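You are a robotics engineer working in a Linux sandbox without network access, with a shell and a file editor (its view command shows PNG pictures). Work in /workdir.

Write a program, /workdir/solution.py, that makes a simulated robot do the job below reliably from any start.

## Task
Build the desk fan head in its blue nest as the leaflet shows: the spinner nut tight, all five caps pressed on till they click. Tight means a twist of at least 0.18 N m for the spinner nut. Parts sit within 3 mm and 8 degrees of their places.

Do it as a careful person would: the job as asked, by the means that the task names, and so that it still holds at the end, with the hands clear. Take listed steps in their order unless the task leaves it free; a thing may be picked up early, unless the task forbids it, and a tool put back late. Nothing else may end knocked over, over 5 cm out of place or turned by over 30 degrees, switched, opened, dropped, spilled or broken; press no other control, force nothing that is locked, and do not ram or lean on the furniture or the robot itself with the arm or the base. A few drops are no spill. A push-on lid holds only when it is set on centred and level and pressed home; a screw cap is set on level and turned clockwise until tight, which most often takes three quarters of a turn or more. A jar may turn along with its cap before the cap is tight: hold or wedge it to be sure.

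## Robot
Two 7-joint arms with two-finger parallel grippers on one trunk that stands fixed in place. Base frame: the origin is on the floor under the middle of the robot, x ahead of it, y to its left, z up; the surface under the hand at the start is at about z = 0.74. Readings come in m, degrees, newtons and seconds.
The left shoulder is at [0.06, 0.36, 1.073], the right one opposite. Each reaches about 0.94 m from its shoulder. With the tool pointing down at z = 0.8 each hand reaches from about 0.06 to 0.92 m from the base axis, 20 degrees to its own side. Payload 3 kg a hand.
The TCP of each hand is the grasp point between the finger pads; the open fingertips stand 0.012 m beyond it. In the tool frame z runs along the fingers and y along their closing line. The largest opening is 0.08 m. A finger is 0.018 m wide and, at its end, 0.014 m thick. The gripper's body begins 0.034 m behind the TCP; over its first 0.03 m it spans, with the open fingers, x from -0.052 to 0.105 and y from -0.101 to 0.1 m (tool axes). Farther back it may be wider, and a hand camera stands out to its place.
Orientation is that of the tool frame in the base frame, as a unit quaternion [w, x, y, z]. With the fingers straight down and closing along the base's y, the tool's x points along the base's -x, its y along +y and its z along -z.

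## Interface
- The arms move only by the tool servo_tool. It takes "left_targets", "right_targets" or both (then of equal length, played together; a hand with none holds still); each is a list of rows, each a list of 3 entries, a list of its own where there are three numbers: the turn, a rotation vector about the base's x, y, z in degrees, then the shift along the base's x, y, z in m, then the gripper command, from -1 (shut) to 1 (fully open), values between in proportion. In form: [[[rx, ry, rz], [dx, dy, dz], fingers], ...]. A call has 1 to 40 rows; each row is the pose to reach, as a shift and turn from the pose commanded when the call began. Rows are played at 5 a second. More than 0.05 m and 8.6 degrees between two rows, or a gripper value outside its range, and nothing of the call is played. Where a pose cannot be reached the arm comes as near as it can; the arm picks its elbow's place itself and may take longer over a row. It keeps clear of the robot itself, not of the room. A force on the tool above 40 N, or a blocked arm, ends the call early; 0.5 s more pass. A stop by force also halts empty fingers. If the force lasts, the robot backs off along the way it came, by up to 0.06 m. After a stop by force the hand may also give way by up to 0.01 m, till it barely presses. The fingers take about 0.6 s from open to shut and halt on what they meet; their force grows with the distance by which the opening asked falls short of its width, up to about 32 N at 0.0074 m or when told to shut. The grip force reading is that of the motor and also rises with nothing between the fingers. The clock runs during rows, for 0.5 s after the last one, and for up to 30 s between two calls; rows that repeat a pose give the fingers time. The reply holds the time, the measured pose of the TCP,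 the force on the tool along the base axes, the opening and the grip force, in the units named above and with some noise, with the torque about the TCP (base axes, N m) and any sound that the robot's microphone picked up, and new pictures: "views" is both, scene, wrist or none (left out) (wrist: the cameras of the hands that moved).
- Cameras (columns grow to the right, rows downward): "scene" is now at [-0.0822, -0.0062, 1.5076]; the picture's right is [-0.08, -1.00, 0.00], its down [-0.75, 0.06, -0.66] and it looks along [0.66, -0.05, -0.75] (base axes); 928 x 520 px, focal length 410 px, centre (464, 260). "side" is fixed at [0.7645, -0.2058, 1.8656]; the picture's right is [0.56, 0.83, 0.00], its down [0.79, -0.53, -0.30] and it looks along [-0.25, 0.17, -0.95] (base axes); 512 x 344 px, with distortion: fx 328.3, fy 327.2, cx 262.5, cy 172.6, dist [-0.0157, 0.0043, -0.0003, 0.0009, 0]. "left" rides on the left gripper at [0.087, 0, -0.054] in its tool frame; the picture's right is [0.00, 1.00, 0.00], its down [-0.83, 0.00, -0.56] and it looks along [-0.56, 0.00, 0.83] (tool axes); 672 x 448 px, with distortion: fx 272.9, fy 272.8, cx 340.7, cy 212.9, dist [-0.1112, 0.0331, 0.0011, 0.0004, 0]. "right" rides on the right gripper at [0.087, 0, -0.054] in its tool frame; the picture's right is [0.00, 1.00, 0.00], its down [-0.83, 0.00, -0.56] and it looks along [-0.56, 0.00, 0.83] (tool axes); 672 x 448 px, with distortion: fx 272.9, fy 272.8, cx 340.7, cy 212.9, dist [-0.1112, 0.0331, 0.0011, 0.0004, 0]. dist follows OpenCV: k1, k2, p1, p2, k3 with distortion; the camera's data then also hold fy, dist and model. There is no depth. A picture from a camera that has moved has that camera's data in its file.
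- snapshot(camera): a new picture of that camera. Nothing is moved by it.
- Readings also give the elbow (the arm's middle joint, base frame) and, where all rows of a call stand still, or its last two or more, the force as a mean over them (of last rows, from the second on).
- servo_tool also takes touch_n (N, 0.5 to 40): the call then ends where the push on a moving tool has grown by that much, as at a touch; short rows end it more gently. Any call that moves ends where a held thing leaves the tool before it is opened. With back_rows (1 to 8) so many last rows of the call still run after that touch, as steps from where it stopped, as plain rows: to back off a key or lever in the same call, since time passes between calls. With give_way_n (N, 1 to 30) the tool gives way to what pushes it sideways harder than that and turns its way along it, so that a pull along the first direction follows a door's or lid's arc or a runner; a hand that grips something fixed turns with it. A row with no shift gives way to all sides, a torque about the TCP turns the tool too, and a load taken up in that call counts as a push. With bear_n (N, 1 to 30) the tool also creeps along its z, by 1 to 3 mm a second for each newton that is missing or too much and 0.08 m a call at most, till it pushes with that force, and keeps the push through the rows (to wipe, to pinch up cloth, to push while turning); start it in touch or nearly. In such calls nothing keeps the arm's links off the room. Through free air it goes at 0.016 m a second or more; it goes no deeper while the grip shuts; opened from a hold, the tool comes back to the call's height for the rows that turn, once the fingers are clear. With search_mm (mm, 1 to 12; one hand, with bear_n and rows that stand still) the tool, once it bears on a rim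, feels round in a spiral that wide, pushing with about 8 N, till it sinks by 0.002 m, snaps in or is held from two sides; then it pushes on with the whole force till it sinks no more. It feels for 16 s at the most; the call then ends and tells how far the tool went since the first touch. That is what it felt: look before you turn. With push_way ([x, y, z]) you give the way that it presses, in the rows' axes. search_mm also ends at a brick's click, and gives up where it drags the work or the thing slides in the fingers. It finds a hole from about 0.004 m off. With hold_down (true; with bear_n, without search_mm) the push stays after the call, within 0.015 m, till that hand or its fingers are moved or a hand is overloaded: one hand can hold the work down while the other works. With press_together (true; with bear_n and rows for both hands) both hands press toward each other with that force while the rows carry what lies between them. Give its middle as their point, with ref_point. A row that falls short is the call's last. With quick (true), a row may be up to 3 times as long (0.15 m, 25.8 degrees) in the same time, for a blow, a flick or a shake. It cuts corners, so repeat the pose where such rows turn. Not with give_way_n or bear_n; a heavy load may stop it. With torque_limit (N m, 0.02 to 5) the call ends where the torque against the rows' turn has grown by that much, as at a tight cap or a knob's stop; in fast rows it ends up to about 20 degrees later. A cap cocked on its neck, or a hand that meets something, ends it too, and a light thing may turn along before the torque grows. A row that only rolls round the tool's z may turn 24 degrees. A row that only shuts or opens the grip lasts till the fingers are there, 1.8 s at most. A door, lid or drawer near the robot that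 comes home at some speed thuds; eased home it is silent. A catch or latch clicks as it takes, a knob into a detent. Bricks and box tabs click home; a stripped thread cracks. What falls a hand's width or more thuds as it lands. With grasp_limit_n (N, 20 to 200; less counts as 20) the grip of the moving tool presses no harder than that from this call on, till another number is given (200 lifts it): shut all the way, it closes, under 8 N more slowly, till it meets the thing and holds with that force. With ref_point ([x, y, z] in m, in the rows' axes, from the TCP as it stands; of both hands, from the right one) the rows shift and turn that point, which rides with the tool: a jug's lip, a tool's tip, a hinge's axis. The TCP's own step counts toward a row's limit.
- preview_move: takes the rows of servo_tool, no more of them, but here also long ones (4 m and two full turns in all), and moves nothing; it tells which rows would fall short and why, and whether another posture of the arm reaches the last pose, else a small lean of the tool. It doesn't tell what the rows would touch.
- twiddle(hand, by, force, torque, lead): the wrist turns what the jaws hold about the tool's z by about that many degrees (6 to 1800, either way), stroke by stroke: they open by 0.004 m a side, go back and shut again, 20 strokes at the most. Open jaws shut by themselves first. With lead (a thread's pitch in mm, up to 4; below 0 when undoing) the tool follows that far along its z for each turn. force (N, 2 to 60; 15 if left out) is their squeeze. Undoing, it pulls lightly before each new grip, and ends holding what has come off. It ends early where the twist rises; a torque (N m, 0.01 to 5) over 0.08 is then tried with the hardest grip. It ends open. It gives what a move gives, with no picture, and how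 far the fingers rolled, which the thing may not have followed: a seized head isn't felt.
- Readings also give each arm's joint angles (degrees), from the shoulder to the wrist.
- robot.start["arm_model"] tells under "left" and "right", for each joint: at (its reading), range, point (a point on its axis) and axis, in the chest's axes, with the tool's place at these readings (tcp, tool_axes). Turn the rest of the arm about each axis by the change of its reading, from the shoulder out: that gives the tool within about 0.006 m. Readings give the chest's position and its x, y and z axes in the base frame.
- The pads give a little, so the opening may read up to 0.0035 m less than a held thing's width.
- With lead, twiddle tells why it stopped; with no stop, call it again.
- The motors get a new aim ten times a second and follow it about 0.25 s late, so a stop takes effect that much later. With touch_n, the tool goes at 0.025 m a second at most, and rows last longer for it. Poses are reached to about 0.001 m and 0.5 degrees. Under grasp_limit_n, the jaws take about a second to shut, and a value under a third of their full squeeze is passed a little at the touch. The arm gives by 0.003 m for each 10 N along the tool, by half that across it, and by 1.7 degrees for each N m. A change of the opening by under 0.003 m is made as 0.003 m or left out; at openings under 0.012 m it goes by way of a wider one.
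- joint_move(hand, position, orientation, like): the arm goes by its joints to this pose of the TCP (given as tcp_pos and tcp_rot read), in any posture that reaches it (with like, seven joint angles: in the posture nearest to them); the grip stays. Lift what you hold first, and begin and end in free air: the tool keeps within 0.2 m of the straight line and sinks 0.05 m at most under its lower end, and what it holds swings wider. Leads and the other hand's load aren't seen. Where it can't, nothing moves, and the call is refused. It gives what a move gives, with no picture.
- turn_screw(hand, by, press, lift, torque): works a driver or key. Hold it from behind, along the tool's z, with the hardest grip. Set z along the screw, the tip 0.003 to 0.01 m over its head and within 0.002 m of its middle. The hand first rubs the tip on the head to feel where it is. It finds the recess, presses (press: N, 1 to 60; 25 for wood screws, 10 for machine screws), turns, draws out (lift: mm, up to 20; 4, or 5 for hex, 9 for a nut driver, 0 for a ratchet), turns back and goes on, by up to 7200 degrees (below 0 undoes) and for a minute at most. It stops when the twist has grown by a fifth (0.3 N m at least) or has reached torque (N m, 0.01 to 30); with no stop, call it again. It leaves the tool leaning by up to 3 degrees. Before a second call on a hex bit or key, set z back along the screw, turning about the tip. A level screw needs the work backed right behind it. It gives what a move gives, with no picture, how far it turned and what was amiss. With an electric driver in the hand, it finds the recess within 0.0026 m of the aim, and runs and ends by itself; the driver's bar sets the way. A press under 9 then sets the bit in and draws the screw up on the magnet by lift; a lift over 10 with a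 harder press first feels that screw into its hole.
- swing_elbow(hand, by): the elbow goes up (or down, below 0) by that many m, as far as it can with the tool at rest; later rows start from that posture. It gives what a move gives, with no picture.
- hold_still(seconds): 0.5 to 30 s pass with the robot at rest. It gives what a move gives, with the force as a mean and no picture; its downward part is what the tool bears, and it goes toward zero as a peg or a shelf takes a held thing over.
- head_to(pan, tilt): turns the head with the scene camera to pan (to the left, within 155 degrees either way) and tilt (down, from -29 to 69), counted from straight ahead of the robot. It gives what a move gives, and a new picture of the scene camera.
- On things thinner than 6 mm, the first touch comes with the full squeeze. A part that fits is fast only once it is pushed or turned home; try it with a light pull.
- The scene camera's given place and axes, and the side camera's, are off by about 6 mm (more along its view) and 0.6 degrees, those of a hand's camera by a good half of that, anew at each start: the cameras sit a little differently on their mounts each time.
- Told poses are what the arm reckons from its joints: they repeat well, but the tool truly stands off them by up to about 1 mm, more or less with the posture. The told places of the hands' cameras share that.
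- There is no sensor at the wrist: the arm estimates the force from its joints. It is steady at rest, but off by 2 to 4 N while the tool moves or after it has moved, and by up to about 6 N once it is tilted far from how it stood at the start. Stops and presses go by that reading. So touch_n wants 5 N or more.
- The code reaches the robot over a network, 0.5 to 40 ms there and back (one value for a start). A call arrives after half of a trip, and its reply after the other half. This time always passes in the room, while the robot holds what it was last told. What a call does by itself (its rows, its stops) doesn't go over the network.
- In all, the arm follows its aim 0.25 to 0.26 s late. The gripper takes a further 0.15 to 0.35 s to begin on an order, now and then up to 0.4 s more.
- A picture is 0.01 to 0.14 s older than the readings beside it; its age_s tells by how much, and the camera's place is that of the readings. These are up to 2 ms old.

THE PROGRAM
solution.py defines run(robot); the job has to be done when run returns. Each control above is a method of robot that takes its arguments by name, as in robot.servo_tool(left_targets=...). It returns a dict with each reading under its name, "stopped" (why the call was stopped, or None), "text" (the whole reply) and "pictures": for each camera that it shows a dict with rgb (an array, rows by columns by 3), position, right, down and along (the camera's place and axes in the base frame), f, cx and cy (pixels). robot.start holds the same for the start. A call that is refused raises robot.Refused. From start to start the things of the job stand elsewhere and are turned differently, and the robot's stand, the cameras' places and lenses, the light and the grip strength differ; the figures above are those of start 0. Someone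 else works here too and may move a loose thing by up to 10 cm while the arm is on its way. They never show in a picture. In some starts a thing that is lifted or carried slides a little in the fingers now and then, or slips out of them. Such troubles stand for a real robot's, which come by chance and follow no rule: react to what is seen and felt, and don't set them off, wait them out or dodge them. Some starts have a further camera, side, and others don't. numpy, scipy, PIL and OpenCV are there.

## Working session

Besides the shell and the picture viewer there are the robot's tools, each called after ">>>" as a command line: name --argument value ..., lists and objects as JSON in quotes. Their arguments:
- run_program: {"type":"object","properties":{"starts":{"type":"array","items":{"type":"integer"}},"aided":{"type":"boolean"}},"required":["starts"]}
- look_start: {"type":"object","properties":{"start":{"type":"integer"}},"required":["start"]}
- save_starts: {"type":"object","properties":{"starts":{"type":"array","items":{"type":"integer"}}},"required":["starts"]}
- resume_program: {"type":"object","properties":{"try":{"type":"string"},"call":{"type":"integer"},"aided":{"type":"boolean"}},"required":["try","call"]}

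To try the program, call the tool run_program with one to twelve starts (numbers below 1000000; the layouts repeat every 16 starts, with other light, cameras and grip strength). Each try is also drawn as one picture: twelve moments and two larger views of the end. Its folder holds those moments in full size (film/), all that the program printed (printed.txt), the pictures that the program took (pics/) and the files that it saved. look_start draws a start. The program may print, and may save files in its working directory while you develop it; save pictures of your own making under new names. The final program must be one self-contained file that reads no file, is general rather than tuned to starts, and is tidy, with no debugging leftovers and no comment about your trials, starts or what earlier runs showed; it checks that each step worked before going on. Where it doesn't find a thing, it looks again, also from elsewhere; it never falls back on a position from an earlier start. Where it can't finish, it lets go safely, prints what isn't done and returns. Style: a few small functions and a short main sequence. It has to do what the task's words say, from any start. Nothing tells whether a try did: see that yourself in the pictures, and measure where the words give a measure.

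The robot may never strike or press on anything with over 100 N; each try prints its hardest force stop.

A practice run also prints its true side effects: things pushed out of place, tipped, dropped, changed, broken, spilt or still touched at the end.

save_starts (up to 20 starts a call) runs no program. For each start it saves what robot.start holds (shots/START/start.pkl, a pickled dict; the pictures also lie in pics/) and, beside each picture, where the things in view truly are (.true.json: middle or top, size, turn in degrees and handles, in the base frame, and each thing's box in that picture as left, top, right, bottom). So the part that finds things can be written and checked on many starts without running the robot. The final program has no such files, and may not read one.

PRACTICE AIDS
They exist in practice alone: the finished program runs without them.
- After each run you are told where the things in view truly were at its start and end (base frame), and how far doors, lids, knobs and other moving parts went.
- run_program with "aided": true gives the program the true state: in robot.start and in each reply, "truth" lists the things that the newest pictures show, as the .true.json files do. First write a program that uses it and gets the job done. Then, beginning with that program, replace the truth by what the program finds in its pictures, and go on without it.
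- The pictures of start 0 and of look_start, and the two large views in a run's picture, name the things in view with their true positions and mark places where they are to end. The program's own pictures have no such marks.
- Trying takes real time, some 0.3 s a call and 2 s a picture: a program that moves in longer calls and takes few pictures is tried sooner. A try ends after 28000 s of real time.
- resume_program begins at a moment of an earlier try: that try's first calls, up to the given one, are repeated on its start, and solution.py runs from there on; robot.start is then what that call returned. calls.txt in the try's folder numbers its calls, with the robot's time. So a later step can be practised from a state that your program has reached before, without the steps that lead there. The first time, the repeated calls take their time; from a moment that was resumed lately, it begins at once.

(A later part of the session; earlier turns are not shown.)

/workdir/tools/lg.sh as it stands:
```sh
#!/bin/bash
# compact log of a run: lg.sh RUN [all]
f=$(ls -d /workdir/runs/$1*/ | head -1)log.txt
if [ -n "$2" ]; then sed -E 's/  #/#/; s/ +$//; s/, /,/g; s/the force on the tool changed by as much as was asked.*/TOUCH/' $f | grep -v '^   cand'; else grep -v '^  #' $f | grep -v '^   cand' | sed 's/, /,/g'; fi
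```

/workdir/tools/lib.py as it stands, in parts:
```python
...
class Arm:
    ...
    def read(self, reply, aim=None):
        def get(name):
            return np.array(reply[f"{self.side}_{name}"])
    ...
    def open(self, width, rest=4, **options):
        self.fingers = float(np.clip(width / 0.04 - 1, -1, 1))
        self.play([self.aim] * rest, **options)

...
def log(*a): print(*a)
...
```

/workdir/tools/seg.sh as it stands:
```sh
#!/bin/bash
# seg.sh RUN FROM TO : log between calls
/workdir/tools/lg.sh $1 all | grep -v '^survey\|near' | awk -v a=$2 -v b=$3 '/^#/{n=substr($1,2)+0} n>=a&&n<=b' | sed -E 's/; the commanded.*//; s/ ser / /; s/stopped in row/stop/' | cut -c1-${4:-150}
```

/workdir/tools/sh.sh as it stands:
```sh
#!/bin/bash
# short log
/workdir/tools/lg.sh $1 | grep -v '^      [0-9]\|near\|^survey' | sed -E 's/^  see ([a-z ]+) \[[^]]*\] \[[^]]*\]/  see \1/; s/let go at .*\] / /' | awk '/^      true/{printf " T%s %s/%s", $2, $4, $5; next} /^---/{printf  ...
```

>>> run_program --starts '[48,49,50,51,52,53,54,55]' --aided true

```text
start 48: the program ran to its end; ended at 1935 s after 1095 calls; force stops 0; side effects: none; picture: runs/045_start48/film.png
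truly, at the start (base frame, m): spacer ring middle [0.434, -0.072, 0.744], turned -28.0 degrees; impeller hub middle [0.46, -0.312, 0.746], turned 11.0 degrees; fan blade middle [0.483, 0.357, 0.752], turned -51.0 degrees; fan blade middle [0.471, 0.265, 0.769], turned 0.0 degrees; fan blade middle [0.471, 0.215, 0.769], turned 0.0 degrees; fan blade middle [0.471, 0.165, 0.769], turned 0.0 degrees; fan blade middle [0.471, 0.115, 0.769], turned 0.0 degrees; fan blade middle [0.512, -0.211, 0.748], turned 132.0 degrees; clamp disc middle [0.484, -0.549, 0.744], turned -75.0 degrees; rim ring middle [0.705, 0.139, 0.755], turned -102.0 degrees; wire front guard middle [0.685, -0.282, 0.759], turned 89.0 degrees; spinner nut middle [0.468, -0.382, 0.748], turned -65.0 degrees; stud cap middle [0.548, 0.099, 0.747], turned -74.0 degrees; stud cap middle [0.404, -0.192, 0.747], turned 44.0 degrees; stud cap middle [0.484, -0.1, 0.747], turned 122.0 degrees; stud cap middle [0.56, -0.311, 0.747], turned 62.0 degrees
truly, at the end (base frame, m): spacer ring middle [0.605, -0.07, 0.802], turned 106.0 degrees; impeller hub middle [0.605, -0.07, 0.813], turned -90.0 degrees; fan blade middle [0.642, -0.091, 0.826], turned -30.0 degrees; fan blade middle [0.642, -0.048, 0.826], turned 30.0 degrees; fan blade middle [0.567, -0.048, 0.826], turned 150.0 degrees; fan blade middle [0.605, -0.113, 0.826], turned -90.0 degrees; fan blade middle [0.605, -0.026, 0.826], turned 90.0 degrees; fan blade middle [0.568, -0.091, 0.826], turned -150.0 degrees; clamp disc middle [0.605, -0.069, 0.837], turned -124.0 degrees; rim ring middle [0.605, -0.07, 0.829], turned 180.0 degrees; wire front guard middle [0.605, -0.07, 0.863], turned 90.0 degrees; spinner nut middle [0.605, -0.07,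 0.85], turned -109.0 degrees; stud cap middle [0.669, -0.006, 0.855], turned -162.0 degrees; stud cap middle [0.541, -0.006, 0.855], turned 30.0 degrees; stud cap middle [0.669, -0.134, 0.855], turned -102.0 degrees; stud cap middle [0.541, -0.134, 0.855], turned -176.0 degrees
the blade has slipped out of the fingers
the blade is not where it was put
the blade is not where it was
the fingers did not get hold of the blade
the fan head is built

start 49: the program ran to its end; ended at 3382 s after 1944 calls; force stops 0; side effects: none; picture: runs/045_start49/film.png
truly, at the start (base frame, m): spacer ring middle [0.635, -0.235, 0.744], turned 126.0 degrees; impeller hub middle [0.752, -0.407, 0.746], turned 137.0 degrees; fan blade middle [0.621, 0.215, 0.769], turned 0.0 degrees; fan blade middle [0.715, 0.306, 0.748], turned -159.0 degrees; fan blade middle [0.546, -0.054, 0.746], turned 115.0 degrees; fan blade middle [0.685, 0.11, 0.748], turned -69.0 degrees; fan blade middle [0.705, 0.213, 0.748], turned 178.0 degrees; fan blade middle [0.745, -0.039, 0.748], turned -66.0 degrees; clamp disc middle [0.815, -0.603, 0.744], turned 159.0 degrees; rim ring middle [0.86, 0.105, 0.755], turned -93.0 degrees; wire front guard middle [0.909, -0.371, 0.759], turned -94.0 degrees; spinner nut middle [0.654, -0.66, 0.748], turned -158.0 degrees; stud cap middle [0.64, -0.15, 0.747], turned -42.0 degrees; stud cap middle [0.887, -0.171, 0.747], turned -71.0 degrees; stud cap middle [0.587, -0.178, 0.747], turned -46.0 degrees; stud cap middle [0.581, -0.363, 0.747], turned -15.0 degrees
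truly, at the end (base frame, m): spacer ring middle [0.755, -0.17, 0.802], turned 107.0 degrees; impeller hub middle [0.755, -0.17, 0.813], turned -31.0 degrees; fan blade middle [0.793, -0.149, 0.826], turned 29.0 degrees; fan blade middle [0.718, -0.148, 0.826], turned 149.0 degrees; fan blade middle [0.717, -0.191, 0.826], turned -151.0 degrees; fan blade middle [0.756, -0.127, 0.826], turned 89.0 degrees; fan blade middle [0.755, -0.213, 0.826], turned -91.0 degrees; fan blade middle [0.792, -0.192, 0.826], turned -31.0 degrees; clamp disc middle [0.755, -0.17, 0.837], turned -107.0 degrees; rim ring middle [0.756, -0.17, 0.829], turned -91.0 degrees; wire front guard middle [0.756, -0.17, 0.863], turned -91.0 degrees; spinner nut middle [0.755, -0.17, 0.85], turned -43.0 degrees; stud cap middle [0.69, -0.233, 0.855], turned -2.0 degrees; stud cap middle [0.82, -0.107, 0.855], turned -106.0 degrees; stud cap middle [0.818, -0.235, 0.855], turned 118.0 degrees; stud cap middle [0.692, -0.105, 0.855], turned -40.0 degrees
the fingers did not get hold of the blade
the fingers did not get hold of the blade
the fingers did not get hold of the blade
the fingers did not get hold of the blade
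the fingers did not get hold of the blade
the fingers did not get hold of the blade
the fingers did not get hold of the blade
the blade has slipped out of the fingers
the fan head is built

start 50: the program ran to its end; ended at 1886 s after 1094 calls; force stops 0; side effects: none; picture: runs/045_start50/film.png
truly, at the start (base frame, m): spacer ring middle [0.556, -0.15, 0.744], turned -115.0 degrees; impeller hub middle [0.597, -0.374, 0.746], turned 89.0 degrees; fan blade middle [0.626, 0.227, 0.752], turned -164.0 degrees; fan blade middle [0.571, 0.166, 0.769], turned 0.0 degrees; fan blade middle [0.532, 0.312, 0.748], turned -102.0 degrees; fan blade middle [0.646, 0.167, 0.748], turned 71.0 degrees; fan blade middle [0.564, -0.318, 0.748], turned 180.0 degrees; fan blade middle [0.571, -0.035, 0.769], turned 0.0 degrees; clamp disc middle [0.735, -0.545, 0.744], turned 107.0 degrees; rim ring middle [0.781, 0.077, 0.755], turned 93.0 degrees; wire front guard middle [0.785, -0.376, 0.759], turned 92.0 degrees; spinner nut middle [0.507, -0.006, 0.748], turned -59.0 degrees; stud cap middle [0.636, -0.303, 0.747], turned 43.0 degrees; stud cap middle [0.523, -0.197, 0.747], turned -140.0 degrees; stud cap middle [0.56, -0.455, 0.747], turned -122.0 degrees; stud cap middle [0.574, -0.105, 0.747], turned 33.0 degrees
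truly, at the end (base frame, m): spacer ring middle [0.705, -0.17, 0.802], turned -27.0 degrees; impeller hub middle [0.705, -0.17, 0.813], turned -90.0 degrees; fan blade middle [0.705, -0.213, 0.826], turned -90.0 degrees; fan blade middle [0.667, -0.148, 0.826], turned 150.0 degrees; fan blade middle [0.667, -0.191, 0.826], turned -150.0 degrees; fan blade middle [0.743, -0.149, 0.826], turned 29.0 degrees; fan blade middle [0.705, -0.127, 0.826], turned 90.0 degrees; fan blade middle [0.742, -0.192, 0.826], turned -30.0 degrees; clamp disc middle [0.705, -0.17, 0.837], turned -13.0 degrees; rim ring middle [0.705, -0.17, 0.829], turned 180.0 degrees; wire front guard middle [0.705, -0.17, 0.863], turned 90.0 degrees; spinner nut middle [0.705, -0.17, 0.85], turned -141.0 degrees; stud cap middle [0.769, -0.106, 0.855], turned 9.0 degrees; stud cap middle [0.641, -0.106, 0.855], turned -21.0 degrees; stud cap middle [0.769, -0.234, 0.855], turned 27.0 degrees; stud cap middle [0.641, -0.234, 0.855], turned 118.0 degrees
the ring does not go in
the centre cap has slipped out of the fingers
the fan head is built

start 51: the program ran to its end; ended at 1927 s after 1081 calls; force stops 2, the hardest at 40 N; side effects: none; picture: runs/045_start51/film.png
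truly, at the start (base frame, m): spacer ring middle [0.444, -0.475, 0.744], turned 142.0 degrees; impeller hub middle [0.469, -0.392, 0.746], turned -30.0 degrees; fan blade middle [0.453, 0.27, 0.75], turned -144.0 degrees; fan blade middle [0.419, -0.062, 0.748], turned 109.0 degrees; fan blade middle [0.471, 0.115, 0.769], turned 0.0 degrees; fan blade middle [0.471, 0.065, 0.769], turned 0.0 degrees; fan blade middle [0.657, 0.252, 0.748], turned 58.0 degrees; fan blade middle [0.468, -0.22, 0.748], turned -95.0 degrees; clamp disc middle [0.512, -0.538, 0.744], turned -172.0 degrees; rim ring middle [0.697, 0.04, 0.755], turned 170.0 degrees; wire front guard middle [0.714, -0.394, 0.759], turned -101.0 degrees; spinner nut middle [0.565, -0.402, 0.748], turned 70.0 degrees; stud cap middle [0.53, 0.088, 0.747], turned -50.0 degrees; stud cap middle [0.586, -0.336, 0.747], turned 172.0 degrees; stud cap middle [0.762, -0.194, 0.747], turned 175.0 degrees; stud cap middle [0.456, -0.525, 0.747], turned 94.0 degrees
truly, at the end (base frame, m): spacer ring middle [0.604, -0.17, 0.802], turned 143.0 degrees; impeller hub middle [0.605, -0.17, 0.813], turned -30.0 degrees; fan blade middle [0.643, -0.192, 0.826], turned -30.0 degrees; fan blade middle [0.604, -0.127, 0.826], turned 90.0 degrees; fan blade middle [0.642, -0.149, 0.826], turned 30.0 degrees; fan blade middle [0.567, -0.149, 0.826], turned 150.0 degrees; fan blade middle [0.605, -0.214, 0.826], turned -90.0 degrees; fan blade middle [0.568, -0.192, 0.826], turned -150.0 degrees; clamp disc middle [0.605, -0.171, 0.837], turned 174.0 degrees; rim ring middle [0.605, -0.17, 0.829], turned -89.0 degrees; wire front guard middle [0.605, -0.17, 0.863], turned 91.0 degrees; spinner nut middle [0.605, -0.17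, 0.85], turned 56.0 degrees; stud cap middle [0.67, -0.233, 0.855], turned 101.0 degrees; stud cap middle [0.54, -0.107, 0.855], turned 68.0 degrees; stud cap middle [0.542, -0.235, 0.855], turned 70.0 degrees; stud cap middle [0.668, -0.105, 0.855], turned -9.0 degrees
the fingers did not get hold of the blade
the fingers did not get hold of the blade
the fan head is built

start 52: the program ran to its end; ended at 2381 s after 1357 calls; force stops 1, the hardest at 43 N; side effects: none; picture: runs/045_start52/film.png
truly, at the start (base frame, m): spacer ring middle [0.597, 0.057, 0.744], turned -155.0 degrees; impeller hub middle [0.592, -0.527, 0.746], turned -142.0 degrees; fan blade middle [0.515, 0.304, 0.751], turned -117.0 degrees; fan blade middle [0.655, 0.359, 0.748], turned -118.0 degrees; fan blade middle [0.466, -0.092, 0.748], turned -95.0 degrees; fan blade middle [0.483, 0.455, 0.748], turned -44.0 degrees; fan blade middle [0.463, 0.129, 0.76], turned 95.0 degrees; fan blade middle [0.608, 0.066, 0.751], turned -37.0 degrees; clamp disc middle [0.418, -0.197, 0.744], turned 66.0 degrees; rim ring middle [0.674, 0.193, 0.755], turned -88.0 degrees; wire front guard middle [0.812, -0.36, 0.759], turned 94.0 degrees; spinner nut middle [0.451, -0.335, 0.748], turned 70.0 degrees; stud cap middle [0.67, -0.193, 0.747], turned -121.0 degrees; stud cap middle [0.49, -0.154, 0.747], turned 18.0 degrees; stud cap middle [0.527, -0.246, 0.747], turned 165.0 degrees; stud cap middle [0.521, -0.206, 0.747], turned -14.0 degrees
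truly, at the end (base frame, m): spacer ring middle [0.605, -0.07, 0.802], turned 100.0 degrees; impeller hub middle [0.605, -0.07, 0.813], turned 90.0 degrees; fan blade middle [0.642, -0.048, 0.826], turned 30.0 degrees; fan blade middle [0.605, -0.027, 0.826], turned 90.0 degrees; fan blade middle [0.605, -0.114, 0.826], turned -90.0 degrees; fan blade middle [0.568, -0.092, 0.826], turned -150.0 degrees; fan blade middle [0.567, -0.049, 0.826], turned 150.0 degrees; fan blade middle [0.642, -0.092, 0.826], turned -30.0 degrees; clamp disc middle [0.605, -0.07, 0.837], turned -43.0 degrees; rim ring middle [0.605, -0.07, 0.829], turned -180.0 degrees; wire front guard middle [0.604, -0.07, 0.863], turned 90.0 degrees; spinner nut middle [0.605, -0.07, 0.85], turned -47.0 degrees; stud cap middle [0.668, -0.006, 0.855], turned 163.0 degrees; stud cap middle [0.669, -0.134, 0.855], turned 83.0 degrees; stud cap middle [0.54, -0.007, 0.855], turned 61.0 degrees; stud cap middle [0.541, -0.135, 0.855], turned -16.0 degrees
the fingers did not get hold of the blade
the fan head is built

start 53: the program ran to its end; ended at 2330 s after 1321 calls; force stops 2, the hardest at 69 N; side effects: none; picture: runs/045_start53/film.png
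truly, at the start (base frame, m): spacer ring middle [0.831, -0.278, 0.744], turned -15.0 degrees; impeller hub middle [0.615, -0.323, 0.746], turned -101.0 degrees; fan blade middle [0.713, 0.325, 0.748], turned -96.0 degrees; fan blade middle [0.726, 0.031, 0.748], turned -56.0 degrees; fan blade middle [0.833, 0.021, 0.748], turned 12.0 degrees; fan blade middle [0.553, 0.018, 0.748], turned -83.0 degrees; fan blade middle [0.621, 0.066, 0.769], turned 0.0 degrees; fan blade middle [0.697, -0.299, 0.748], turned 99.0 degrees; clamp disc middle [0.621, -0.608, 0.744], turned 169.0 degrees; rim ring middle [0.789, 0.183, 0.755], turned -178.0 degrees; wire front guard middle [0.837, -0.491, 0.759], turned 42.0 degrees; spinner nut middle [0.879, -0.104, 0.748], turned -83.0 degrees; stud cap middle [0.605, -0.165, 0.747], turned 158.0 degrees; stud cap middle [0.596, -0.253, 0.747], turned -45.0 degrees; stud cap middle [0.561, -0.165, 0.747], turned 2.0 degrees; stud cap middle [0.714, -0.244, 0.747], turned 114.0 degrees
truly, at the end (base frame, m): spacer ring middle [0.755, -0.121, 0.802], turned 170.0 degrees; impeller hub middle [0.754, -0.12, 0.813], turned -30.0 degrees; fan blade middle [0.717, -0.099, 0.826], turned 150.0 degrees; fan blade middle [0.792, -0.142, 0.826], turned -30.0 degrees; fan blade middle [0.755, -0.163, 0.826], turned -90.0 degrees; fan blade middle [0.755, -0.077, 0.826], turned 90.0 degrees; fan blade middle [0.792, -0.099, 0.826], turned 30.0 degrees; fan blade middle [0.717, -0.142, 0.826], turned -150.0 degrees; clamp disc middle [0.754, -0.12, 0.837], turned -14.0 degrees; rim ring middle [0.755, -0.12, 0.829], turned -180.0 degrees; wire front guard middle [0.755, -0.12, 0.863], turned 90.0 degrees; spinner nut middle [0.755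, -0.12, 0.85], turned 163.0 degrees; stud cap middle [0.819, -0.184, 0.855], turned 101.0 degrees; stud cap middle [0.691, -0.056, 0.855], turned -59.0 degrees; stud cap middle [0.691, -0.184, 0.855], turned 36.0 degrees; stud cap middle [0.819, -0.056, 0.855], turned 88.0 degrees
the spacer is not where it was
the fingers did not get hold of the blade
the blade has slipped out of the fingers
the fan head is built

start 54: the program ran to its end; ended at 2012 s after 1179 calls; force stops 0; side effects: none; picture: runs/045_start54/film.png
truly, at the start (base frame, m): spacer ring middle [0.798, 0.057, 0.744], turned 112.0 degrees; impeller hub middle [0.474, -0.122, 0.746], turned -5.0 degrees; fan blade middle [0.472, 0.348, 0.754], turned -103.0 degrees; fan blade middle [0.538, 0.284, 0.757], turned -37.0 degrees; fan blade middle [0.513, 0.488, 0.748], turned 117.0 degrees; fan blade middle [0.521, 0.216, 0.769], turned 0.0 degrees; fan blade middle [0.521, 0.166, 0.769], turned 0.0 degrees; fan blade middle [0.506, 0.082, 0.75], turned -10.0 degrees; clamp disc middle [0.519, -0.327, 0.744], turned -114.0 degrees; rim ring middle [0.747, 0.298, 0.755], turned 78.0 degrees; wire front guard middle [0.741, -0.304, 0.759], turned -82.0 degrees; spinner nut middle [0.768, -0.146, 0.748], turned -153.0 degrees; stud cap middle [0.549, -0.132, 0.747], turned 48.0 degrees; stud cap middle [0.588, -0.314, 0.747], turned -123.0 degrees; stud cap middle [0.453, 0.176, 0.747], turned -8.0 degrees; stud cap middle [0.676, -0.182, 0.747], turned -44.0 degrees
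truly, at the end (base frame, m): spacer ring middle [0.654, -0.02, 0.802], turned -85.0 degrees; impeller hub middle [0.655, -0.02, 0.813], turned -32.0 degrees; fan blade middle [0.692, -0.042, 0.826], turned -31.0 degrees; fan blade middle [0.656, 0.024, 0.826], turned 88.0 degrees; fan blade middle [0.654, -0.063, 0.826], turned -92.0 degrees; fan blade middle [0.618, 0.003, 0.826], turned 148.0 degrees; fan blade middle [0.693, 0.001, 0.826], turned 28.0 degrees; fan blade middle [0.617, -0.04, 0.826], turned -152.0 degrees; clamp disc middle [0.655, -0.019, 0.837], turned -35.0 degrees; rim ring middle [0.655, -0.02, 0.829], turned -1.0 degrees; wire front guard middle [0.655, -0.019, 0.863], turned -91.0 degrees; spinner nut middle [0.655, -0.02, 0.85], turned -148.0 degrees; stud cap middle [0.59, -0.083, 0.855], turned 73.0 degrees; stud cap middle [0.592, 0.045, 0.855], turned -170.0 degrees; stud cap middle [0.72, 0.043, 0.855], turned -150.0 degrees; stud cap middle [0.718, -0.085, 0.855], turned 30.0 degrees
the fingers did not get hold of the blade
the fan head is built

start 55: the program ran to its end; ended at 2165 s after 1295 calls; force stops 2, the hardest at 41 N; side effects: none; picture: runs/045_start55/film.png
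truly, at the start (base frame, m): spacer ring middle [0.485, -0.063, 0.744], turned -121.0 degrees; impeller hub middle [0.515, -0.494, 0.746], turned 0.0 degrees; fan blade middle [0.539, 0.315, 0.748], turned -25.0 degrees; fan blade middle [0.495, 0.459, 0.748], turned 51.0 degrees; fan blade middle [0.4, 0.032, 0.748], turned 108.0 degrees; fan blade middle [0.471, 0.165, 0.769], turned 0.0 degrees; fan blade middle [0.57, 0.099, 0.748], turned -130.0 degrees; fan blade middle [0.78, -0.079, 0.748], turned -134.0 degrees; clamp disc middle [0.503, -0.294, 0.744], turned 98.0 degrees; rim ring middle [0.698, 0.244, 0.755], turned 90.0 degrees; wire front guard middle [0.715, -0.394, 0.759], turned 61.0 degrees; spinner nut middle [0.814, -0.175, 0.748], turned -164.0 degrees; stud cap middle [0.668, -0.21, 0.747], turned 157.0 degrees; stud cap middle [0.473, -0.386, 0.747], turned -4.0 degrees; stud cap middle [0.762, -0.133, 0.747], turned -142.0 degrees; stud cap middle [0.496, -0.237, 0.747], turned -93.0 degrees
truly, at the end (base frame, m): spacer ring middle [0.605, -0.071, 0.802], turned 43.0 degrees; impeller hub middle [0.605, -0.07, 0.813], turned 88.0 degrees; fan blade middle [0.604, -0.113, 0.826], turned -92.0 degrees; fan blade middle [0.567, -0.091, 0.826], turned -152.0 degrees; fan blade middle [0.569, -0.047, 0.826], turned 148.0 degrees; fan blade middle [0.607, -0.027, 0.826], turned 88.0 degrees; fan blade middle [0.642, -0.093, 0.826], turned -32.0 degrees; fan blade middle [0.643, -0.049, 0.826], turned 28.0 degrees; clamp disc middle [0.605, -0.07, 0.837], turned 92.0 degrees; rim ring middle [0.606, -0.07, 0.829], turned 0.0 degrees; wire front guard middle [0.606, -0.07, 0.863], turned 0.0 degrees; spinner nut middle [0.605, -0.07,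 0.85], turned -128.0 degrees; stud cap middle [0.541, -0.006, 0.855], turned 10.0 degrees; stud cap middle [0.541, -0.134, 0.855], turned -28.0 degrees; stud cap middle [0.669, -0.134, 0.855], turned 33.0 degrees; stud cap middle [0.669, -0.006, 0.855], turned -138.0 degrees
the fingers did not get hold of the blade
the fan head is built
```

```bash
cd /workdir; ls runs | tail -9; diff -r src tmp/src_045 && echo same; for s in 51 52 53 55; do echo == $s; grep -n -i 'above 40\|force of\|blocked\|overload' runs/045_start$s/log.txt | cut -c1-330; done
```

```text
044_start27
045_start48
045_start49
045_start50
045_start51
045_start52
045_start53
045_start54
045_start55
same
== 51
== 52
== 53
== 55
```

```bash
cd /workdir; for s in 48 49 50 51 52 53 54 55; do echo == $s; tools/sh.sh 045_start$s | awk '/TAKE/{t=$0; buf=""} !/TAKE/{buf=buf"\n"$0} /FAILED/{print t buf; buf=""; t=""}' | cut -c1-190; done
```

```text
== 48
#379 |TAKE blade right 2.7 any None lean 12.0
 see blade 0.74 0.64 3 [531.8,-225.4,749.7] [131.7,17.0,-44.1] T[-0.7,-0.0,-0.2] 47/47 | shut 24.2 [9.8,31.4] |PUT lean 0.0
FAILED the blade has slipped out of the fingers
#427 |TAKE blade right 11.4 any None lean 0.0
 see blade 0.76 0.73 3 [797.0,-567.2,754.3] [165.5,4.6,136.0] T[0.6,0.2,-0.0] 136/136 | shut 11.6 [9.2,30.1]
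 load blade [6.7,3.2,0.4] [16.3,15.4,46.2] 0.48 w 11.6 tcp [-3.2,-0.3,-1.3] [-0.4,-17.7,-0.2] T[-0.7,-0.3,-0.2] 161/162 |PUT lean 44.5 | short 0.1 T[24.5,-2.4,55.4] 136/127
FAILED the blade is not where it was put
#484 |TAKE blade right 0.4 any None lean 0.0
 see blade 0.15 0.2 3 [722.3,-433.8,764.3] [-90.3,1.7,-80.5] T[-1.4,18.5,2.2] 136/80
FAILED the blade is not where it was
#552 |TAKE blade right 0.5 <lambda> rack lean 0.0
 see blade 0.76 0.72 3 [738.4,-512.3,750.3] [45.7,17.4,-44.1] T[0.3,0.1,-0.3] 47/47 | shut 14.1 [10.0,13.0]
FAILED the fingers did not get hold of the blade
== 49
#556 |TAKE blade right 2.5 any None lean 0.0
 see blade 0.7 0.75 3 [562.7,-72.5,746.5] [114.8,2.6,-79.5] T[-0.2,0.8,-0.2] 79/79 | shut 0.6 [4.3,24.4]
FAILED the fingers did not get hold of the blade
#599 |TAKE blade left 2.8 any None lean 0.0
 see blade 0.63 0.67 3 [671.8,130.6,751.1] [-68.9,17.5,-44.3] T[-0.3,0.6,-1.2] 47/47 | shut 0.0 [5.0,22.9]
FAILED the fingers did not get hold of the blade
#640 |TAKE blade right 2.9 any None lean 0.0
 see blade 0.74 0.77 3 [664.1,126.3,749.5] [-70.4,16.7,-44.2] T[0.6,-0.7,-0.1] 47/47 | shut 0.0 [5.0,22.9]
FAILED the fingers did not get hold of the blade
#798 |TAKE blade left 2.5 any None lean 0.0
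 see blade 0.7 0.66 3 [661.0,118.3,750.5] [-68.9,16.9,-44.2] T[-0.7,0.4,-1.0] 47/47 | shut 0.0 [5.0,22.9]
FAILED the fingers did not get hold of the blade
#841 |TAKE blade right 2.8 any None lean 0.0
 see blade 0.75 0.74 3 [661.0,117.1,749.7] [-70.3,16.4,-44.6] T[0.6,-0.4,-0.4] 47/47 | shut 0.0 [5.0,22.9]
FAILED the fingers did not get hold of the blade
#882 |TAKE blade right 3.0 any None lean 0.0
 see blade 0.72 0.75 3 [660.6,113.3,749.6] [-73.4,16.3,-45.0] T[0.3,0.1,0.1] 47/47 | shut 0.8 [5.0,22.9]
FAILED the fingers did not get hold of the blade
#923 |TAKE blade left 3.6 any None lean 0.0
 see blade 0.76 0.71 3 [661.3,104.8,751.1] [-71.7,17.2,-44.6] T[-0.7,0.5,-1.6] 47/47 | shut 7.2 [23.4,65.6]
FAILED the fingers did not get hold of the blade
#964 |TAKE blade right 0.5 any None lean 0.0
 see blade 0.79 0.85 3 [645.2,100.4,763.3] [-54.7,30.1,-51.5] T[1.0,-0.2,0.0] 58/57 | shut 12.0 [9.7,31.3]
 load blade [-3.2,0.5,2.1] [-5.5,-4.2,51.8] 0.66 w 12.0 tcp [1.0,0.0,5.4] [0.1,-22.9,179.9] T[0.8,0.5,0.9] 24/23
FAILED the blade has slipped out of the fingers
== 50
#649 |TAKE ring right 0.0 setting back lean -0.0
 see ring 0.8 0.85 3 [780.9,77.6,740.3] [3.2,-0.0,0.0] T[0.1,-0.6,-0.5] 0/0 | shut 3.5 [1.5,6.0]
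 load ring [-0.0,1.0,-0.9] [-0.9,-0.3,-0.1] 0.83 w 3.5 tcp [78.4,25.5,31.5] [109.0,-0.3,-179.9] T[-0.0,0.7,-0.5] 0/0
 load ring [0.6,0.3,-6.3] [-0.2,-1.1,0.1] 0.63 w 2.3 tcp [78.4,25.5,36.3] [109.2,-0.6,-178.9] T[-0.7,-0.6,0.1] 1/1
 base back [-0.2,0.5,-0.2] [1.2,0.0,-0.0] 0.78 3 0.0 | sink 34.1 [-0.2,0.3]
 searched 17.6 [-2.6,2.6]
FAILED the ring does not go in |PUT lean -0.6 | short 2.1 T[-0.5,0.3,-0.1] 0/0
#998 |TAKE centre cap right 0.6 setting guard lean 0.0
 see centre cap 0.92 0.97 3 [658.9,-482.1,739.9] [-0.0,0.0,0.0] T[0.1,0.1,-0.1] 0/0 | shut 32.4 [31.5,36.0]
FAILED the centre cap has slipped out of the fingers
== 51
#474 |TAKE blade left 3.2 any None lean 0.0
 see blade 0.82 0.81 3 [465.2,-195.1,749.8] [-94.4,16.8,-45.1] T[-0.0,-0.5,-0.5] 47/47 | shut 0.0 [16.0,49.9]
FAILED the fingers did not get hold of the blade
#552 |TAKE blade left 0.9 <lambda> rack lean 0.0
 see blade 0.69 0.73 3 [628.1,234.0,749.5] [-173.4,16.9,-44.3] T[-0.7,0.0,-0.0] 47/47 | shut 12.0 [10.0,13.0]
 load blade [3.3,0.2,2.5] [-14.5,-13.5,46.7] 0.66 w 12.0 tcp [3.2,0.0,4.3] [-179.4,-2.7,-179.5] T[-0.4,0.5,0.8] 3/3 | shut 0.0 [10.0,13.0]
FAILED the fingers did not get hold of the blade
== 52
#667 |TAKE blade right 4.6 any None lean 0.0
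 see blade 0.72 0.7 3 [464.9,105.4,753.1] [94.8,4.8,3.0] T[-1.0,0.4,1.2] 6/6 | shut 0.0 [18.9,56.0]
FAILED the fingers did not get hold of the blade
== 53
#181 |TAKE spacer right 0.5 setting back lean 0.0
 see spacer 0.0 0.0 3 [830.2,-277.7,739.2] [0.0,-0.0,0.0] T[12.8,50.7,0.4] 0/0
FAILED the spacer is not where it was
#577 |TAKE blade right 0.3 <lambda> rack lean 0.0
 see blade 0.78 0.71 3 [705.8,-321.7,749.0] [99.6,16.8,-44.0] T[-0.9,-0.6,0.0] 47/46 | shut 0.3 [10.0,13.0]
FAILED the fingers did not get hold of the blade
#704 |TAKE blade right 2.6 any None lean 0.0
 see blade 0.81 0.79 3 [669.1,-275.5,749.2] [-48.4,16.6,-44.5] T[0.7,-0.5,0.5] 47/47 | shut 38.6 [16.7,49.8]
FAILED the blade has slipped out of the fingers
== 54
#509 |TAKE blade left 5.3 any None lean 0.0
 see blade 0.76 0.77 3 [516.0,293.6,751.8] [-37.1,-3.6,-65.6] T[-0.5,-1.0,-1.0] 66/66 | shut 5.2 [15.4,46.4]
FAILED the fingers did not get hold of the blade
== 55
#546 |TAKE blade left 0.3 <lambda> rack lean 0.0
 see blade 0.74 0.64 3 [574.3,406.5,750.4] [-90.5,17.3,-44.5] T[-0.0,0.8,0.0] 47/47 | shut 14.5 [10.0,13.0]
FAILED the fingers did not get hold of the blade
```

```bash
cd /workdir; for s in 51 52 53 55; do echo == $s; grep -n 'stop' runs/045_start$s/log.txt | grep -v 'changed by as much\|left the tool\|rose to' | cut -c1-330; done; tools/seg.sh 045_start53 590 600 200
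```

```text
== 51
372:  #315 ser r t527 p[449.4, 214.5, 776.7] F[-0.6, -1.4, 4.2] w12.0 {'bear_n': 8, 'search_mm': 3.5, 'push_way': [0, 0, -1]} the right tool went since the first touch: [0.0022, -0.0009, -0.0058] | stopped in row 2 (right hand): it sank and bears again, or is held from two sides; the commanded pose is now the measured one
575:  #492 ser l t820 p[468.9, -236.8, 759.3] F[-0.4, 0.2, 6.4] w11.0 {'grasp_limit_n': 20} stopped in row 1 (left hand): the force on the tool passed its limit at 40 N (the readings are from after the stop); the commanded pose is now the measured one
728:  #615 ser l t1048 p[599.7, 228.5, 754.9] F[-1.6, 0.4, -1.1] w20.0 {'grasp_limit_n': 20} stopped in row 1 (left hand): the force on the tool passed its limit at 40 N (the readings are from after the stop); the commanded pose is now the measured one
== 52
1229:  #1044 ser r t1916 p[539.4, -139.5, 874.7] F[-1.6, -1.4, 1.1] w9.0 {'touch_n': 6} stopped in row 4 (right hand): the force on the tool passed its limit at 43 N (the readings are from after the stop); the commanded pose is now the measured one
1336:  #1136 ser l t2057 p[536.6, -5.8, 862.4] F[2.7, -2.2, -1.0] w12.8 {'bear_n': 8, 'search_mm': 3.5, 'push_way': [0, 0, -1]} the left tool went since the first touch: [-0.0045, 0.0008, -0.0017] | stopped in row 2 (left hand): it sank and bears again, or is held from two sides; the commanded pose is now the measured one
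== 53
854:  #723 ser r t1224 p[697.9, -287.3, 765.0] F[-1.6, -0.8, 10.0] w25.8  stopped in row 2 (right hand): the force on the tool passed its limit at 40 N (the readings are from after the stop); the commanded pose is now the measured one
855:  #724 ser r t1225 p[698.4, -287.7, 771.6] F[0.5, 1.6, -0.1] w0.0  stopped in row 2 (right hand): the force on the tool passed its limit at 69 N (the readings are from after the stop); the commanded pose is now the measured one
975:  #823 ser r t1397 p[598.4, 114.4, 774.7] F[-0.7, 0.3, 2.6] w11.2 {'bear_n': 8, 'search_mm': 3.5, 'push_way': [0, 0, -1]} the right tool went since the first touch: [-0.0006, -0.0008, -0.0097] | stopped in row 2 (right hand): it sank and bears again, or is held from two sides; the commanded pose is now the measured one
1299:  #1103 ser r t2014 p[691.3, -184.8, 864.4] F[-1.7, 1.9, 3.6] w12.9 {'bear_n': 8, 'search_mm': 3.5, 'push_way': [0, 0, -1]} the right tool went since the first touch: [-0.0011, -0.0005, -0.0048] | stopped in row 2 (right hand): it sank and bears again, or is held from two sides; the commanded pose is now the measured one
1365:  #1160 ser r t2099 p[690.2, -184.5, 863.1] F[1.3, 2.1, 1.5] w12.9 {'bear_n': 8, 'search_mm': 3.5, 'push_way': [0, 0, -1]} the right tool went since the first touch: [-0.0022, -0.001, -0.0017] | heard: snap | stopped in row 2 (right hand): it sank and bears again, or is held from two sides; the commanded pose is now the mea
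1413:  #1201 ser r t2157 p[818.5, -185.0, 864.2] F[-0.5, -0.2, 4.8] w12.9 {'bear_n': 8, 'search_mm': 3.5, 'push_way': [0, 0, -1]} the right tool went since the first touch: [0.0008, -0.0003, -0.0048] | stopped in row 2 (right hand): it sank and bears again, or is held from two sides; the commanded pose is now the measured one
== 55
481:  #411 ser r t684 p[410.6, 15.0, 763.2] F[1.3, -1.3, 0.8] w13.1 {'grasp_limit_n': 20} stopped in row 1 (right hand): the force on the tool passed its limit at 40 N (the readings are from after the stop); the commanded pose is now the measured one
1202:  #1031 ser r t1815 p[540.7, -137.5, 875.0] F[1.7, 0.3, 3.5] w0.0 {'touch_n': 6} stopped in row 4 (right hand): the force on the tool passed its limit at 41 N (the readings are from after the stop); the commanded pose is now the measured one
1373:  #1179 ser r t2003 p[542.7, -133.6, 865.2] F[2.5, 0.0, 1.8] w12.4 {'bear_n': 8, 'search_mm': 3.5, 'push_way': [0, 0, -1]} the right tool went since the first touch: [-0.0002, 0.0001, -0.0047] | stopped in row 2 (right hand): it sank and bears again, or is held from two sides; the commanded pose is now the measured one
1438:  #1235 ser r t2082 p[541.3, -136.3, 862.0] F[3.2, 2.9, 0.1] w12.9 {'bear_n': 8, 'search_mm': 3.5, 'push_way': [0, 0, -1]} the right tool went since the first touch: [-0.0007, -0.0037, -0.0026] | heard: snap | stopped in row 2 (right hand): it sank and bears again, or is held from two sides; the commanded pose is now the me
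#591 r t1004 p[701.9,-315.0,798.8] F[-1.9,1.1,0.2] w32.2
#592 r t1004 p[702.4,-315.1,798.7] F[-2.1,1.0,0.2] w32.2
#593 r t1007 p[702.7,-314.8,754.7] F[-0.2,0.7,1.4] w32.2 {'touch_n': 7}
#594 r t1008 p[701.8,-314.8,753.7] F[0.6,0.9,2.6] w13.7 {'grasp_limit_n': 20} stop 1 (right hand): the held thing left the tool
#595 r t1010 p[701.8,-314.8,753.7] F[0.8,1.2,2.1] w0.3 {'grasp_limit_n': 200}
  shut 0.3 [10.0,13.0]
FAILED the fingers did not get hold of the blade
#596 r t1011 p[701.8,-314.8,753.7] F[0.9,1.2,2.2] w10.4
#597 r t1012 p[701.7,-315.0,768.1] F[-1.1,1.4,0.3] w10.4
#598 r t1014 p[701.9,-315.0,989.6] F[-1.1,0.9,-0.1] w10.4
#599 joi r t1017 p[299.9,-600.3,1050.0] F[-0.3,0.7,0.3] w10.4
#600 joi l t1021 p[511.2,398.2,1020.6] F[1.1,2.2,-0.8] w16.2
```

```bash
cd /workdir; tools/seg.sh 045_start53 717 727 200; echo; tools/seg.sh 045_start52 1030 1052 200; echo; tools/seg.sh 045_start55 1020 1038 200
```

```text
#718 r t1215 p[697.3,-288.9,799.0] F[-0.5,0.0,1.2] w50.1
#719 r t1216 p[698.4,-287.9,799.0] F[-1.0,-0.7,0.7] w50.1
#720 r t1219 p[698.2,-288.3,753.9] F[0.6,0.2,1.9] w50.1 {'touch_n': 7}
#721 r t1222 p[698.7,-288.3,756.0] F[-1.1,-0.5,4.7] w40.3 {'grasp_limit_n': 20}
#722 r t1223 p[698.5,-288.7,758.1] F[-4.9,-1.4,8.3] w38.6 {'grasp_limit_n': 200}
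  shut 38.6 [16.7,49.8]
#723 r t1224 p[697.9,-287.3,765.0] F[-1.6,-0.8,10.0] w25.8  stop 2 (right hand): the force on the tool passed its limit at 40 N (the readings are from after the stop)
#724 r t1225 p[698.4,-287.7,771.6] F[0.5,1.6,-0.1] w0.0  stop 2 (right hand): the force on the tool passed its limit at 69 N (the readings are from after the stop)
FAILED the blade has slipped out of the fingers
#725 r t1226 p[698.5,-287.8,772.7] F[-0.6,1.0,0.0] w10.1
#726 r t1227 p[698.0,-287.9,787.1] F[-1.2,0.8,0.5] w10.1
#727 r t1229 p[698.8,-287.8,991.0] F[-1.3,-0.8,-0.7] w10.1

#1030 r t1895 p[541.5,-133.7,864.2] F[-2.6,-2.6,-1.0] w17.8
#1031 r t1896 p[541.9,-134.0,875.8] F[-1.4,-1.5,-1.0] w17.8
#1032 r t1898 p[541.8,-133.9,906.2] F[-2.3,-2.4,-1.2] w17.8
  seated stud cap [0.2,0.1,0.7] [-0.0,-0.2,0.4] 0.81
      true [-1.0,0.4,2.0] tilt 0 0
#1034 r t1900 p[541.8,-133.9,906.2] F[-2.3,-2.4,-1.2] w0.0
#1035 r t1900 p[538.5,-136.7,906.2] F[-1.3,-2.0,-2.6] w0.0
#1036 r t1903 p[539.1,-136.4,876.6] F[-3.2,-2.4,-0.1] w0.0 {'touch_n': 6} stop 12 (right hand): TOUCH
#1037 r t1904 p[537.6,-138.1,876.2] F[-1.8,-2.0,2.3] w0.0
#1038 r t1905 p[538.2,-137.8,875.8] F[-1.5,-1.7,4.5] w0.0
#1039 r t1906 p[537.8,-138.4,876.2] F[-1.2,-1.3,2.0] w0.0
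#1040 r t1908 p[537.9,-139.5,873.3] F[-5.6,-6.2,14.6] w0.0 {'bear_n': 15,'push_way': [0,0,-1]}
#1041 r t1910 p[537.7,-139.7,873.0] F[-8.2,-8.6,20.3] w0.0 {'bear_n': 22,'push_way': [0,0,-1]}
#1042 r t1912 p[537.9,-140.1,873.0] F[-11.6,-10.4,29.8] w0.0 {'bear_n': 28,'push_way': [0,0,-1]}
#1043 r t1914 p[538.0,-140.2,873.0] F[-11.4,-10.5,29.5] w0.0 {'bear_n': 30,'push_way': [0,0,-1]}
#1044 r t1916 p[539.4,-139.5,874.7] F[-1.6,-1.4,1.1] w9.0 {'touch_n': 6} stop 4 (right hand): the force on the tool passed its limit at 43 N (the readings are from after the stop)
  click False 134.7
#1045 r t1917 p[538.6,-140.4,903.8] F[-2.3,-1.4,-2.1] w0.0
#1046 r t1918 p[538.6,-140.4,903.9] F[-2.3,-1.4,-1.9] w19.1
#1047 r t1920 p[541.0,-134.3,904.0] F[-2.6,-2.4,-2.3] w19.1
  seated stud cap [0.4,0.5,0.8] [0.0,-0.2,0.2] 0.85
      true [-1.2,-0.0,1.9] tilt 0 0
--- call 1048 t 1920
TAKE stud cap right 0.9 setting_grips guard [541.9,-133.1,863.8] [-134.6,-7.8,179.8]
#1049 r t1924 p[541.0,-134.5,904.1] F[-2.6,-2.4,-2.2] w23.9
#1050 r t1925 p[541.2,-134.6,918.4] F[-1.3,-2.6,-2.4] w23.9
#1051 r t1926 p[540.8,-134.5,987.8] F[-1.8,-1.2,-1.1] w23.9
#1052 joi r t1927 p[541.8,-132.9,990.3] F[-0.8,-1.7,-1.2] w23.9

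#1020 r t1798 p[543.0,-133.7,905.6] F[2.4,-1.4,0.2] w0.0
#1021 r t1799 p[539.1,-136.2,905.8] F[3.2,-1.6,0.9] w0.0
#1022 r t1802 p[540.1,-136.0,877.0] F[2.0,0.8,2.0] w0.0 {'touch_n': 6} stop 13 (right hand): TOUCH
#1023 r t1803 p[538.6,-136.3,875.8] F[2.1,0.6,3.4] w0.0
#1024 r t1804 p[539.4,-136.1,875.0] F[1.3,0.3,5.5] w0.0
#1025 r t1804 p[539.1,-136.0,874.8] F[0.9,-0.3,7.0] w0.0
#1026 r t1805 p[539.6,-135.8,875.4] F[1.3,0.6,4.8] w0.0
#1027 r t1807 p[539.4,-136.7,873.9] F[-1.9,-3.0,14.2] w0.0 {'bear_n': 15,'push_way': [0,0,-1]}
#1028 r t1809 p[539.8,-136.6,873.9] F[-4.4,-5.7,21.8] w0.0 {'bear_n': 22,'push_way': [0,0,-1]}
#1029 r t1811 p[539.8,-137.7,873.4] F[-5.8,-6.8,26.6] w0.0 {'bear_n': 28,'push_way': [0,0,-1]}
#1030 r t1813 p[539.6,-137.5,873.3] F[-7.7,-8.8,29.7] w0.0 {'bear_n': 30,'push_way': [0,0,-1]}
#1031 r t1815 p[540.7,-137.5,875.0] F[1.7,0.3,3.5] w0.0 {'touch_n': 6} stop 4 (right hand): the force on the tool passed its limit at 41 N (the readings are from after the stop)
  click False 135.0
#1032 r t1816 p[540.0,-137.6,903.1] F[1.6,0.7,-0.9] w0.0
#1033 r t1818 p[540.0,-137.7,903.1] F[1.7,0.7,-0.9] w19.1
#1034 r t1819 p[542.4,-134.1,903.6] F[1.2,-0.6,-0.8] w19.1
  seated stud cap [-0.2,1.2,0.8] [0.1,-0.3,0.2] 0.9
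      true [-1.3,-0.2,1.8] tilt 0 0
--- call 1035 t 1819
TAKE stud cap right 1.3 setting_grips guard [542.0,-133.1,863.9] [-134.1,-7.7,179.8]
#1036 r t1821 p[542.5,-134.2,903.5] F[1.3,-0.6,-0.9] w23.9
#1037 r t1822 p[542.3,-134.2,918.2] F[1.6,0.5,-1.8] w23.9
#1038 r t1823 p[542.3,-134.7,987.8] F[2.0,-1.5,-0.1] w23.9
```

```bash
cd /workdir; cat > tools/s7.py <<'E'
import re,glob,sys,numpy as np
for f in sorted(sum((glob.glob(f'runs/{p}_*/log.txt') for p in sys.argv[1:]),[])):
    L=open(f).read().split('\n'); out=[]; cur=None
    for l in L:
        if l.startswith('TAKE'):
            cur=None
            m=re.match(r'TAKE (stud cap|centre cap) (\w)\w+ [\d.]+ setting_grips guard \[.*?\] (\[.*?\])',l)
            if m: cur=[m[1][0]+m[2]+str(round(abs(eval(m[3])[1])))]; out.append(cur); stage='sink'
        if cur is None: continue
        if l.startswith('  sink'): cur.append('s'+l.split()[1]); stage='search'
        if l.startswith('  seated'): stage='press'
        m=re.match(r'  #\d+ ser . t\d+ p(\[.*?\]) F(\[.*?\]) w[\d.]+ (\{.*?\})?',l)
        if m and ('snap' in l or 'click' in l):
            o=eval(m[3] or '{}'); F=np.array(eval(m[2]))
            cur.append(f"{stage}{o.get('bear_n','')}" +(f"({np.hypot(*F[:2]):.0f},{F[2]:.0f})"))
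        if l.startswith('  click False'): cur.append('NO')
    print(f[5:16],' | '.join(' '.join(c) for c in out))
E
python3 tools/s7.py 031 035 045
```

```text
031_start17 sr0 s0.1 search16(5,15) | sr0 s-1.4 search16(6,16) | sr0 s-1.4 search16(7,14) | sr8 s0.1 search16(5,15) | cr0 s1.5 search12(5,12)
031_start18 sr0 s-1.6 search16(6,15) | sr0 s-1.1 search20(5,19) | sr0 s0.4 search16(3,15) | sr0 s-0.2 search24(7,24) | cr0 s1.4 search12(2,12)
031_start20 
031_start21 
031_start22 sr0 s-1.3 search16(7,16) | sr0 s-0.2 search20(5,20) | sr0 s-1.2 search24(10,25) | sr8 s1.4 | cr0 s3.5 search20(6,20)
031_start23 sr0 s-1.4 search20(5,18) | sr0 | sr0 s-1.2 search16(7,14) | sl0 s-2.0 search16(5,15) | sr8 s0.2 search16(4,14) | cr0 s1.7 search12(4,13)
031_start24 sl0 s0.1 search16(3,16) | sr0 s-1.6 search16(5,16) | sl0 s-1.6 search24(6,23) | sr0 s-0.0 search20(10,20) | cr0 s-0.6 search12(3,11)
031_start28 
035_start19 
035_start25 sr0 s-1.2 press22(5,21) | sr0 s-0.8 press15(4,14) | sr8 s-1.1 press(2,6) | sr8 s-1.2 press22(9,21) | cr0 s1.2 press22(9,22)
035_start26 
035_start27 sl0 s-0.9 press22(9,22) | sr0 s-0.9 press22(3,22) | sr0 s-0.9 press22(7,20)
035_start29 sr0 s-0.9 press15(2,15) | sr0 s3.4 press22(4,22) | sr0 s-0.7 press22(10,22) | sr16 s-0.5 press(4,4) | cr0 s4.7 search8(2,1)
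035_start30 sr0 s-0.6 press22(7,21) | sr8 s4.1 | sl8 s-0.5 press22(5,21) | sr16 s13.2 s7.7 press22(6,22)
035_start31 sr0 | sr0 | sr0 | sr0 | sr0 s-0.7 NO | sr8 s-0.4 press15(6,15) | sr0 s-1.8 | sr0 s3.6 | sl8 s-0.3 press22(7,23) | sl24 | sl24 | sl24 | sl24 | sl24 | sl24 | sl24 | sl24 | sl24 | sl24 | sl24 | sl24 | sl24 | sl24
035_start36 sl0 s4.4 press15(7,16) | sr0 s-0.7 press22(7,22) | sr8 s-0.8 press22(6,22) | sr8 s-1.1 press15(6,14) | cr0 s1.9 press22(8,21)
035_start37 sr0 s0.5 press22(7,21) | sr0 s0.1 NO | sr0 s-0.4 press15(9,15) | sr0 s-0.7 press22(5,22) | sr16 s-0.7 press22(5,21) | cr0 s1.3 press15(6,15)
035_start44 sr0 s-0.4 press22(8,22) | sr0 s-1.0 press22(7,21) | sr16 s4.0 press22(8,22) | sr24 s-0.6 press22(5,21) | cr0 s1.0 press22(7,23)
045_start48 sr0 s-0.9 press15(5,14) | sl0 s-1.1 press22(9,23) | sl8 s-0.9 press(0,4) | sr24 s-0.4 press22(7,21) | cr0 s1.6 press15(4,14)
045_start49 sr0 s-0.5 press22(6,21) | sr0 s2.3 press22(9,22) | sr8 s3.4 NO | sr8 s3.0 NO | sr8 s-0.4 press28(7,29) | sr8 s-1.0 NO | sr8 s-0.2 NO | sr8 s-0.4 NO | sr8 s3.7 NO | sr8 s-1.0 NO | sr8 s3.8 search8(5,1) | cr0 s1.2 press22(9,22)
045_start50 sr8 s-0.6 press15(4,15) | sr0 s-0.6 press22(9,22) | sr8 s-0.6 press22(5,21) | sr8 s-0.9 press15(4,14) | cr0 | cr0 s1.7 press22(3,22)
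045_start51 sr0 s-0.7 press15(6,14) | sr0 s-0.8 press22(9,22) | sr0 s-0.7 press15(2,15) | sr8 s-0.5 press15(3,14) | cr0 s1.8 press15(5,14)
045_start52 sr8 s-0.6 NO | sr8 s-0.6 NO | sl8 s3.9 press(1,1) | sr0 s-0.7 press22(12,22) | sr8 s1.9 press22(6,21) | sr8 s-0.5 press15(2,13) | cr0 s1.7 press15(7,15)
045_start53 sr0 s-1.0 press22(10,22) | sr8 s4.2 NO | sr8 s3.6 search8(2,2) | sr8 s4.9 press28(7,28) | sr16 s-0.7 press30(8,30) | cr0 s1.5 press15(4,15)
045_start54 sr8 s3.5 press(2,8) | sr8 s-0.6 NO | sr8 s-1.0 NO | sl0 s-0.2 press22(7,23) | sr0 s-0.4 press22(4,22) | sr0 s-1.3 press15(3,14) | cr0 sink(1,-6) s1.8
045_start55 sl8 s-1.1 press22(6,22) | sr0 s-0.6 press22(7,22) | sr8 s-0.5 press15(2,14) | sr8 s-0.6 NO | sr8 s-0.6 NO | sr8 s-0.3 NO | sr8 s4.1 NO | sr8 s3.6 search8(4,0) | cr0 s1.4 press22(6,22)
```

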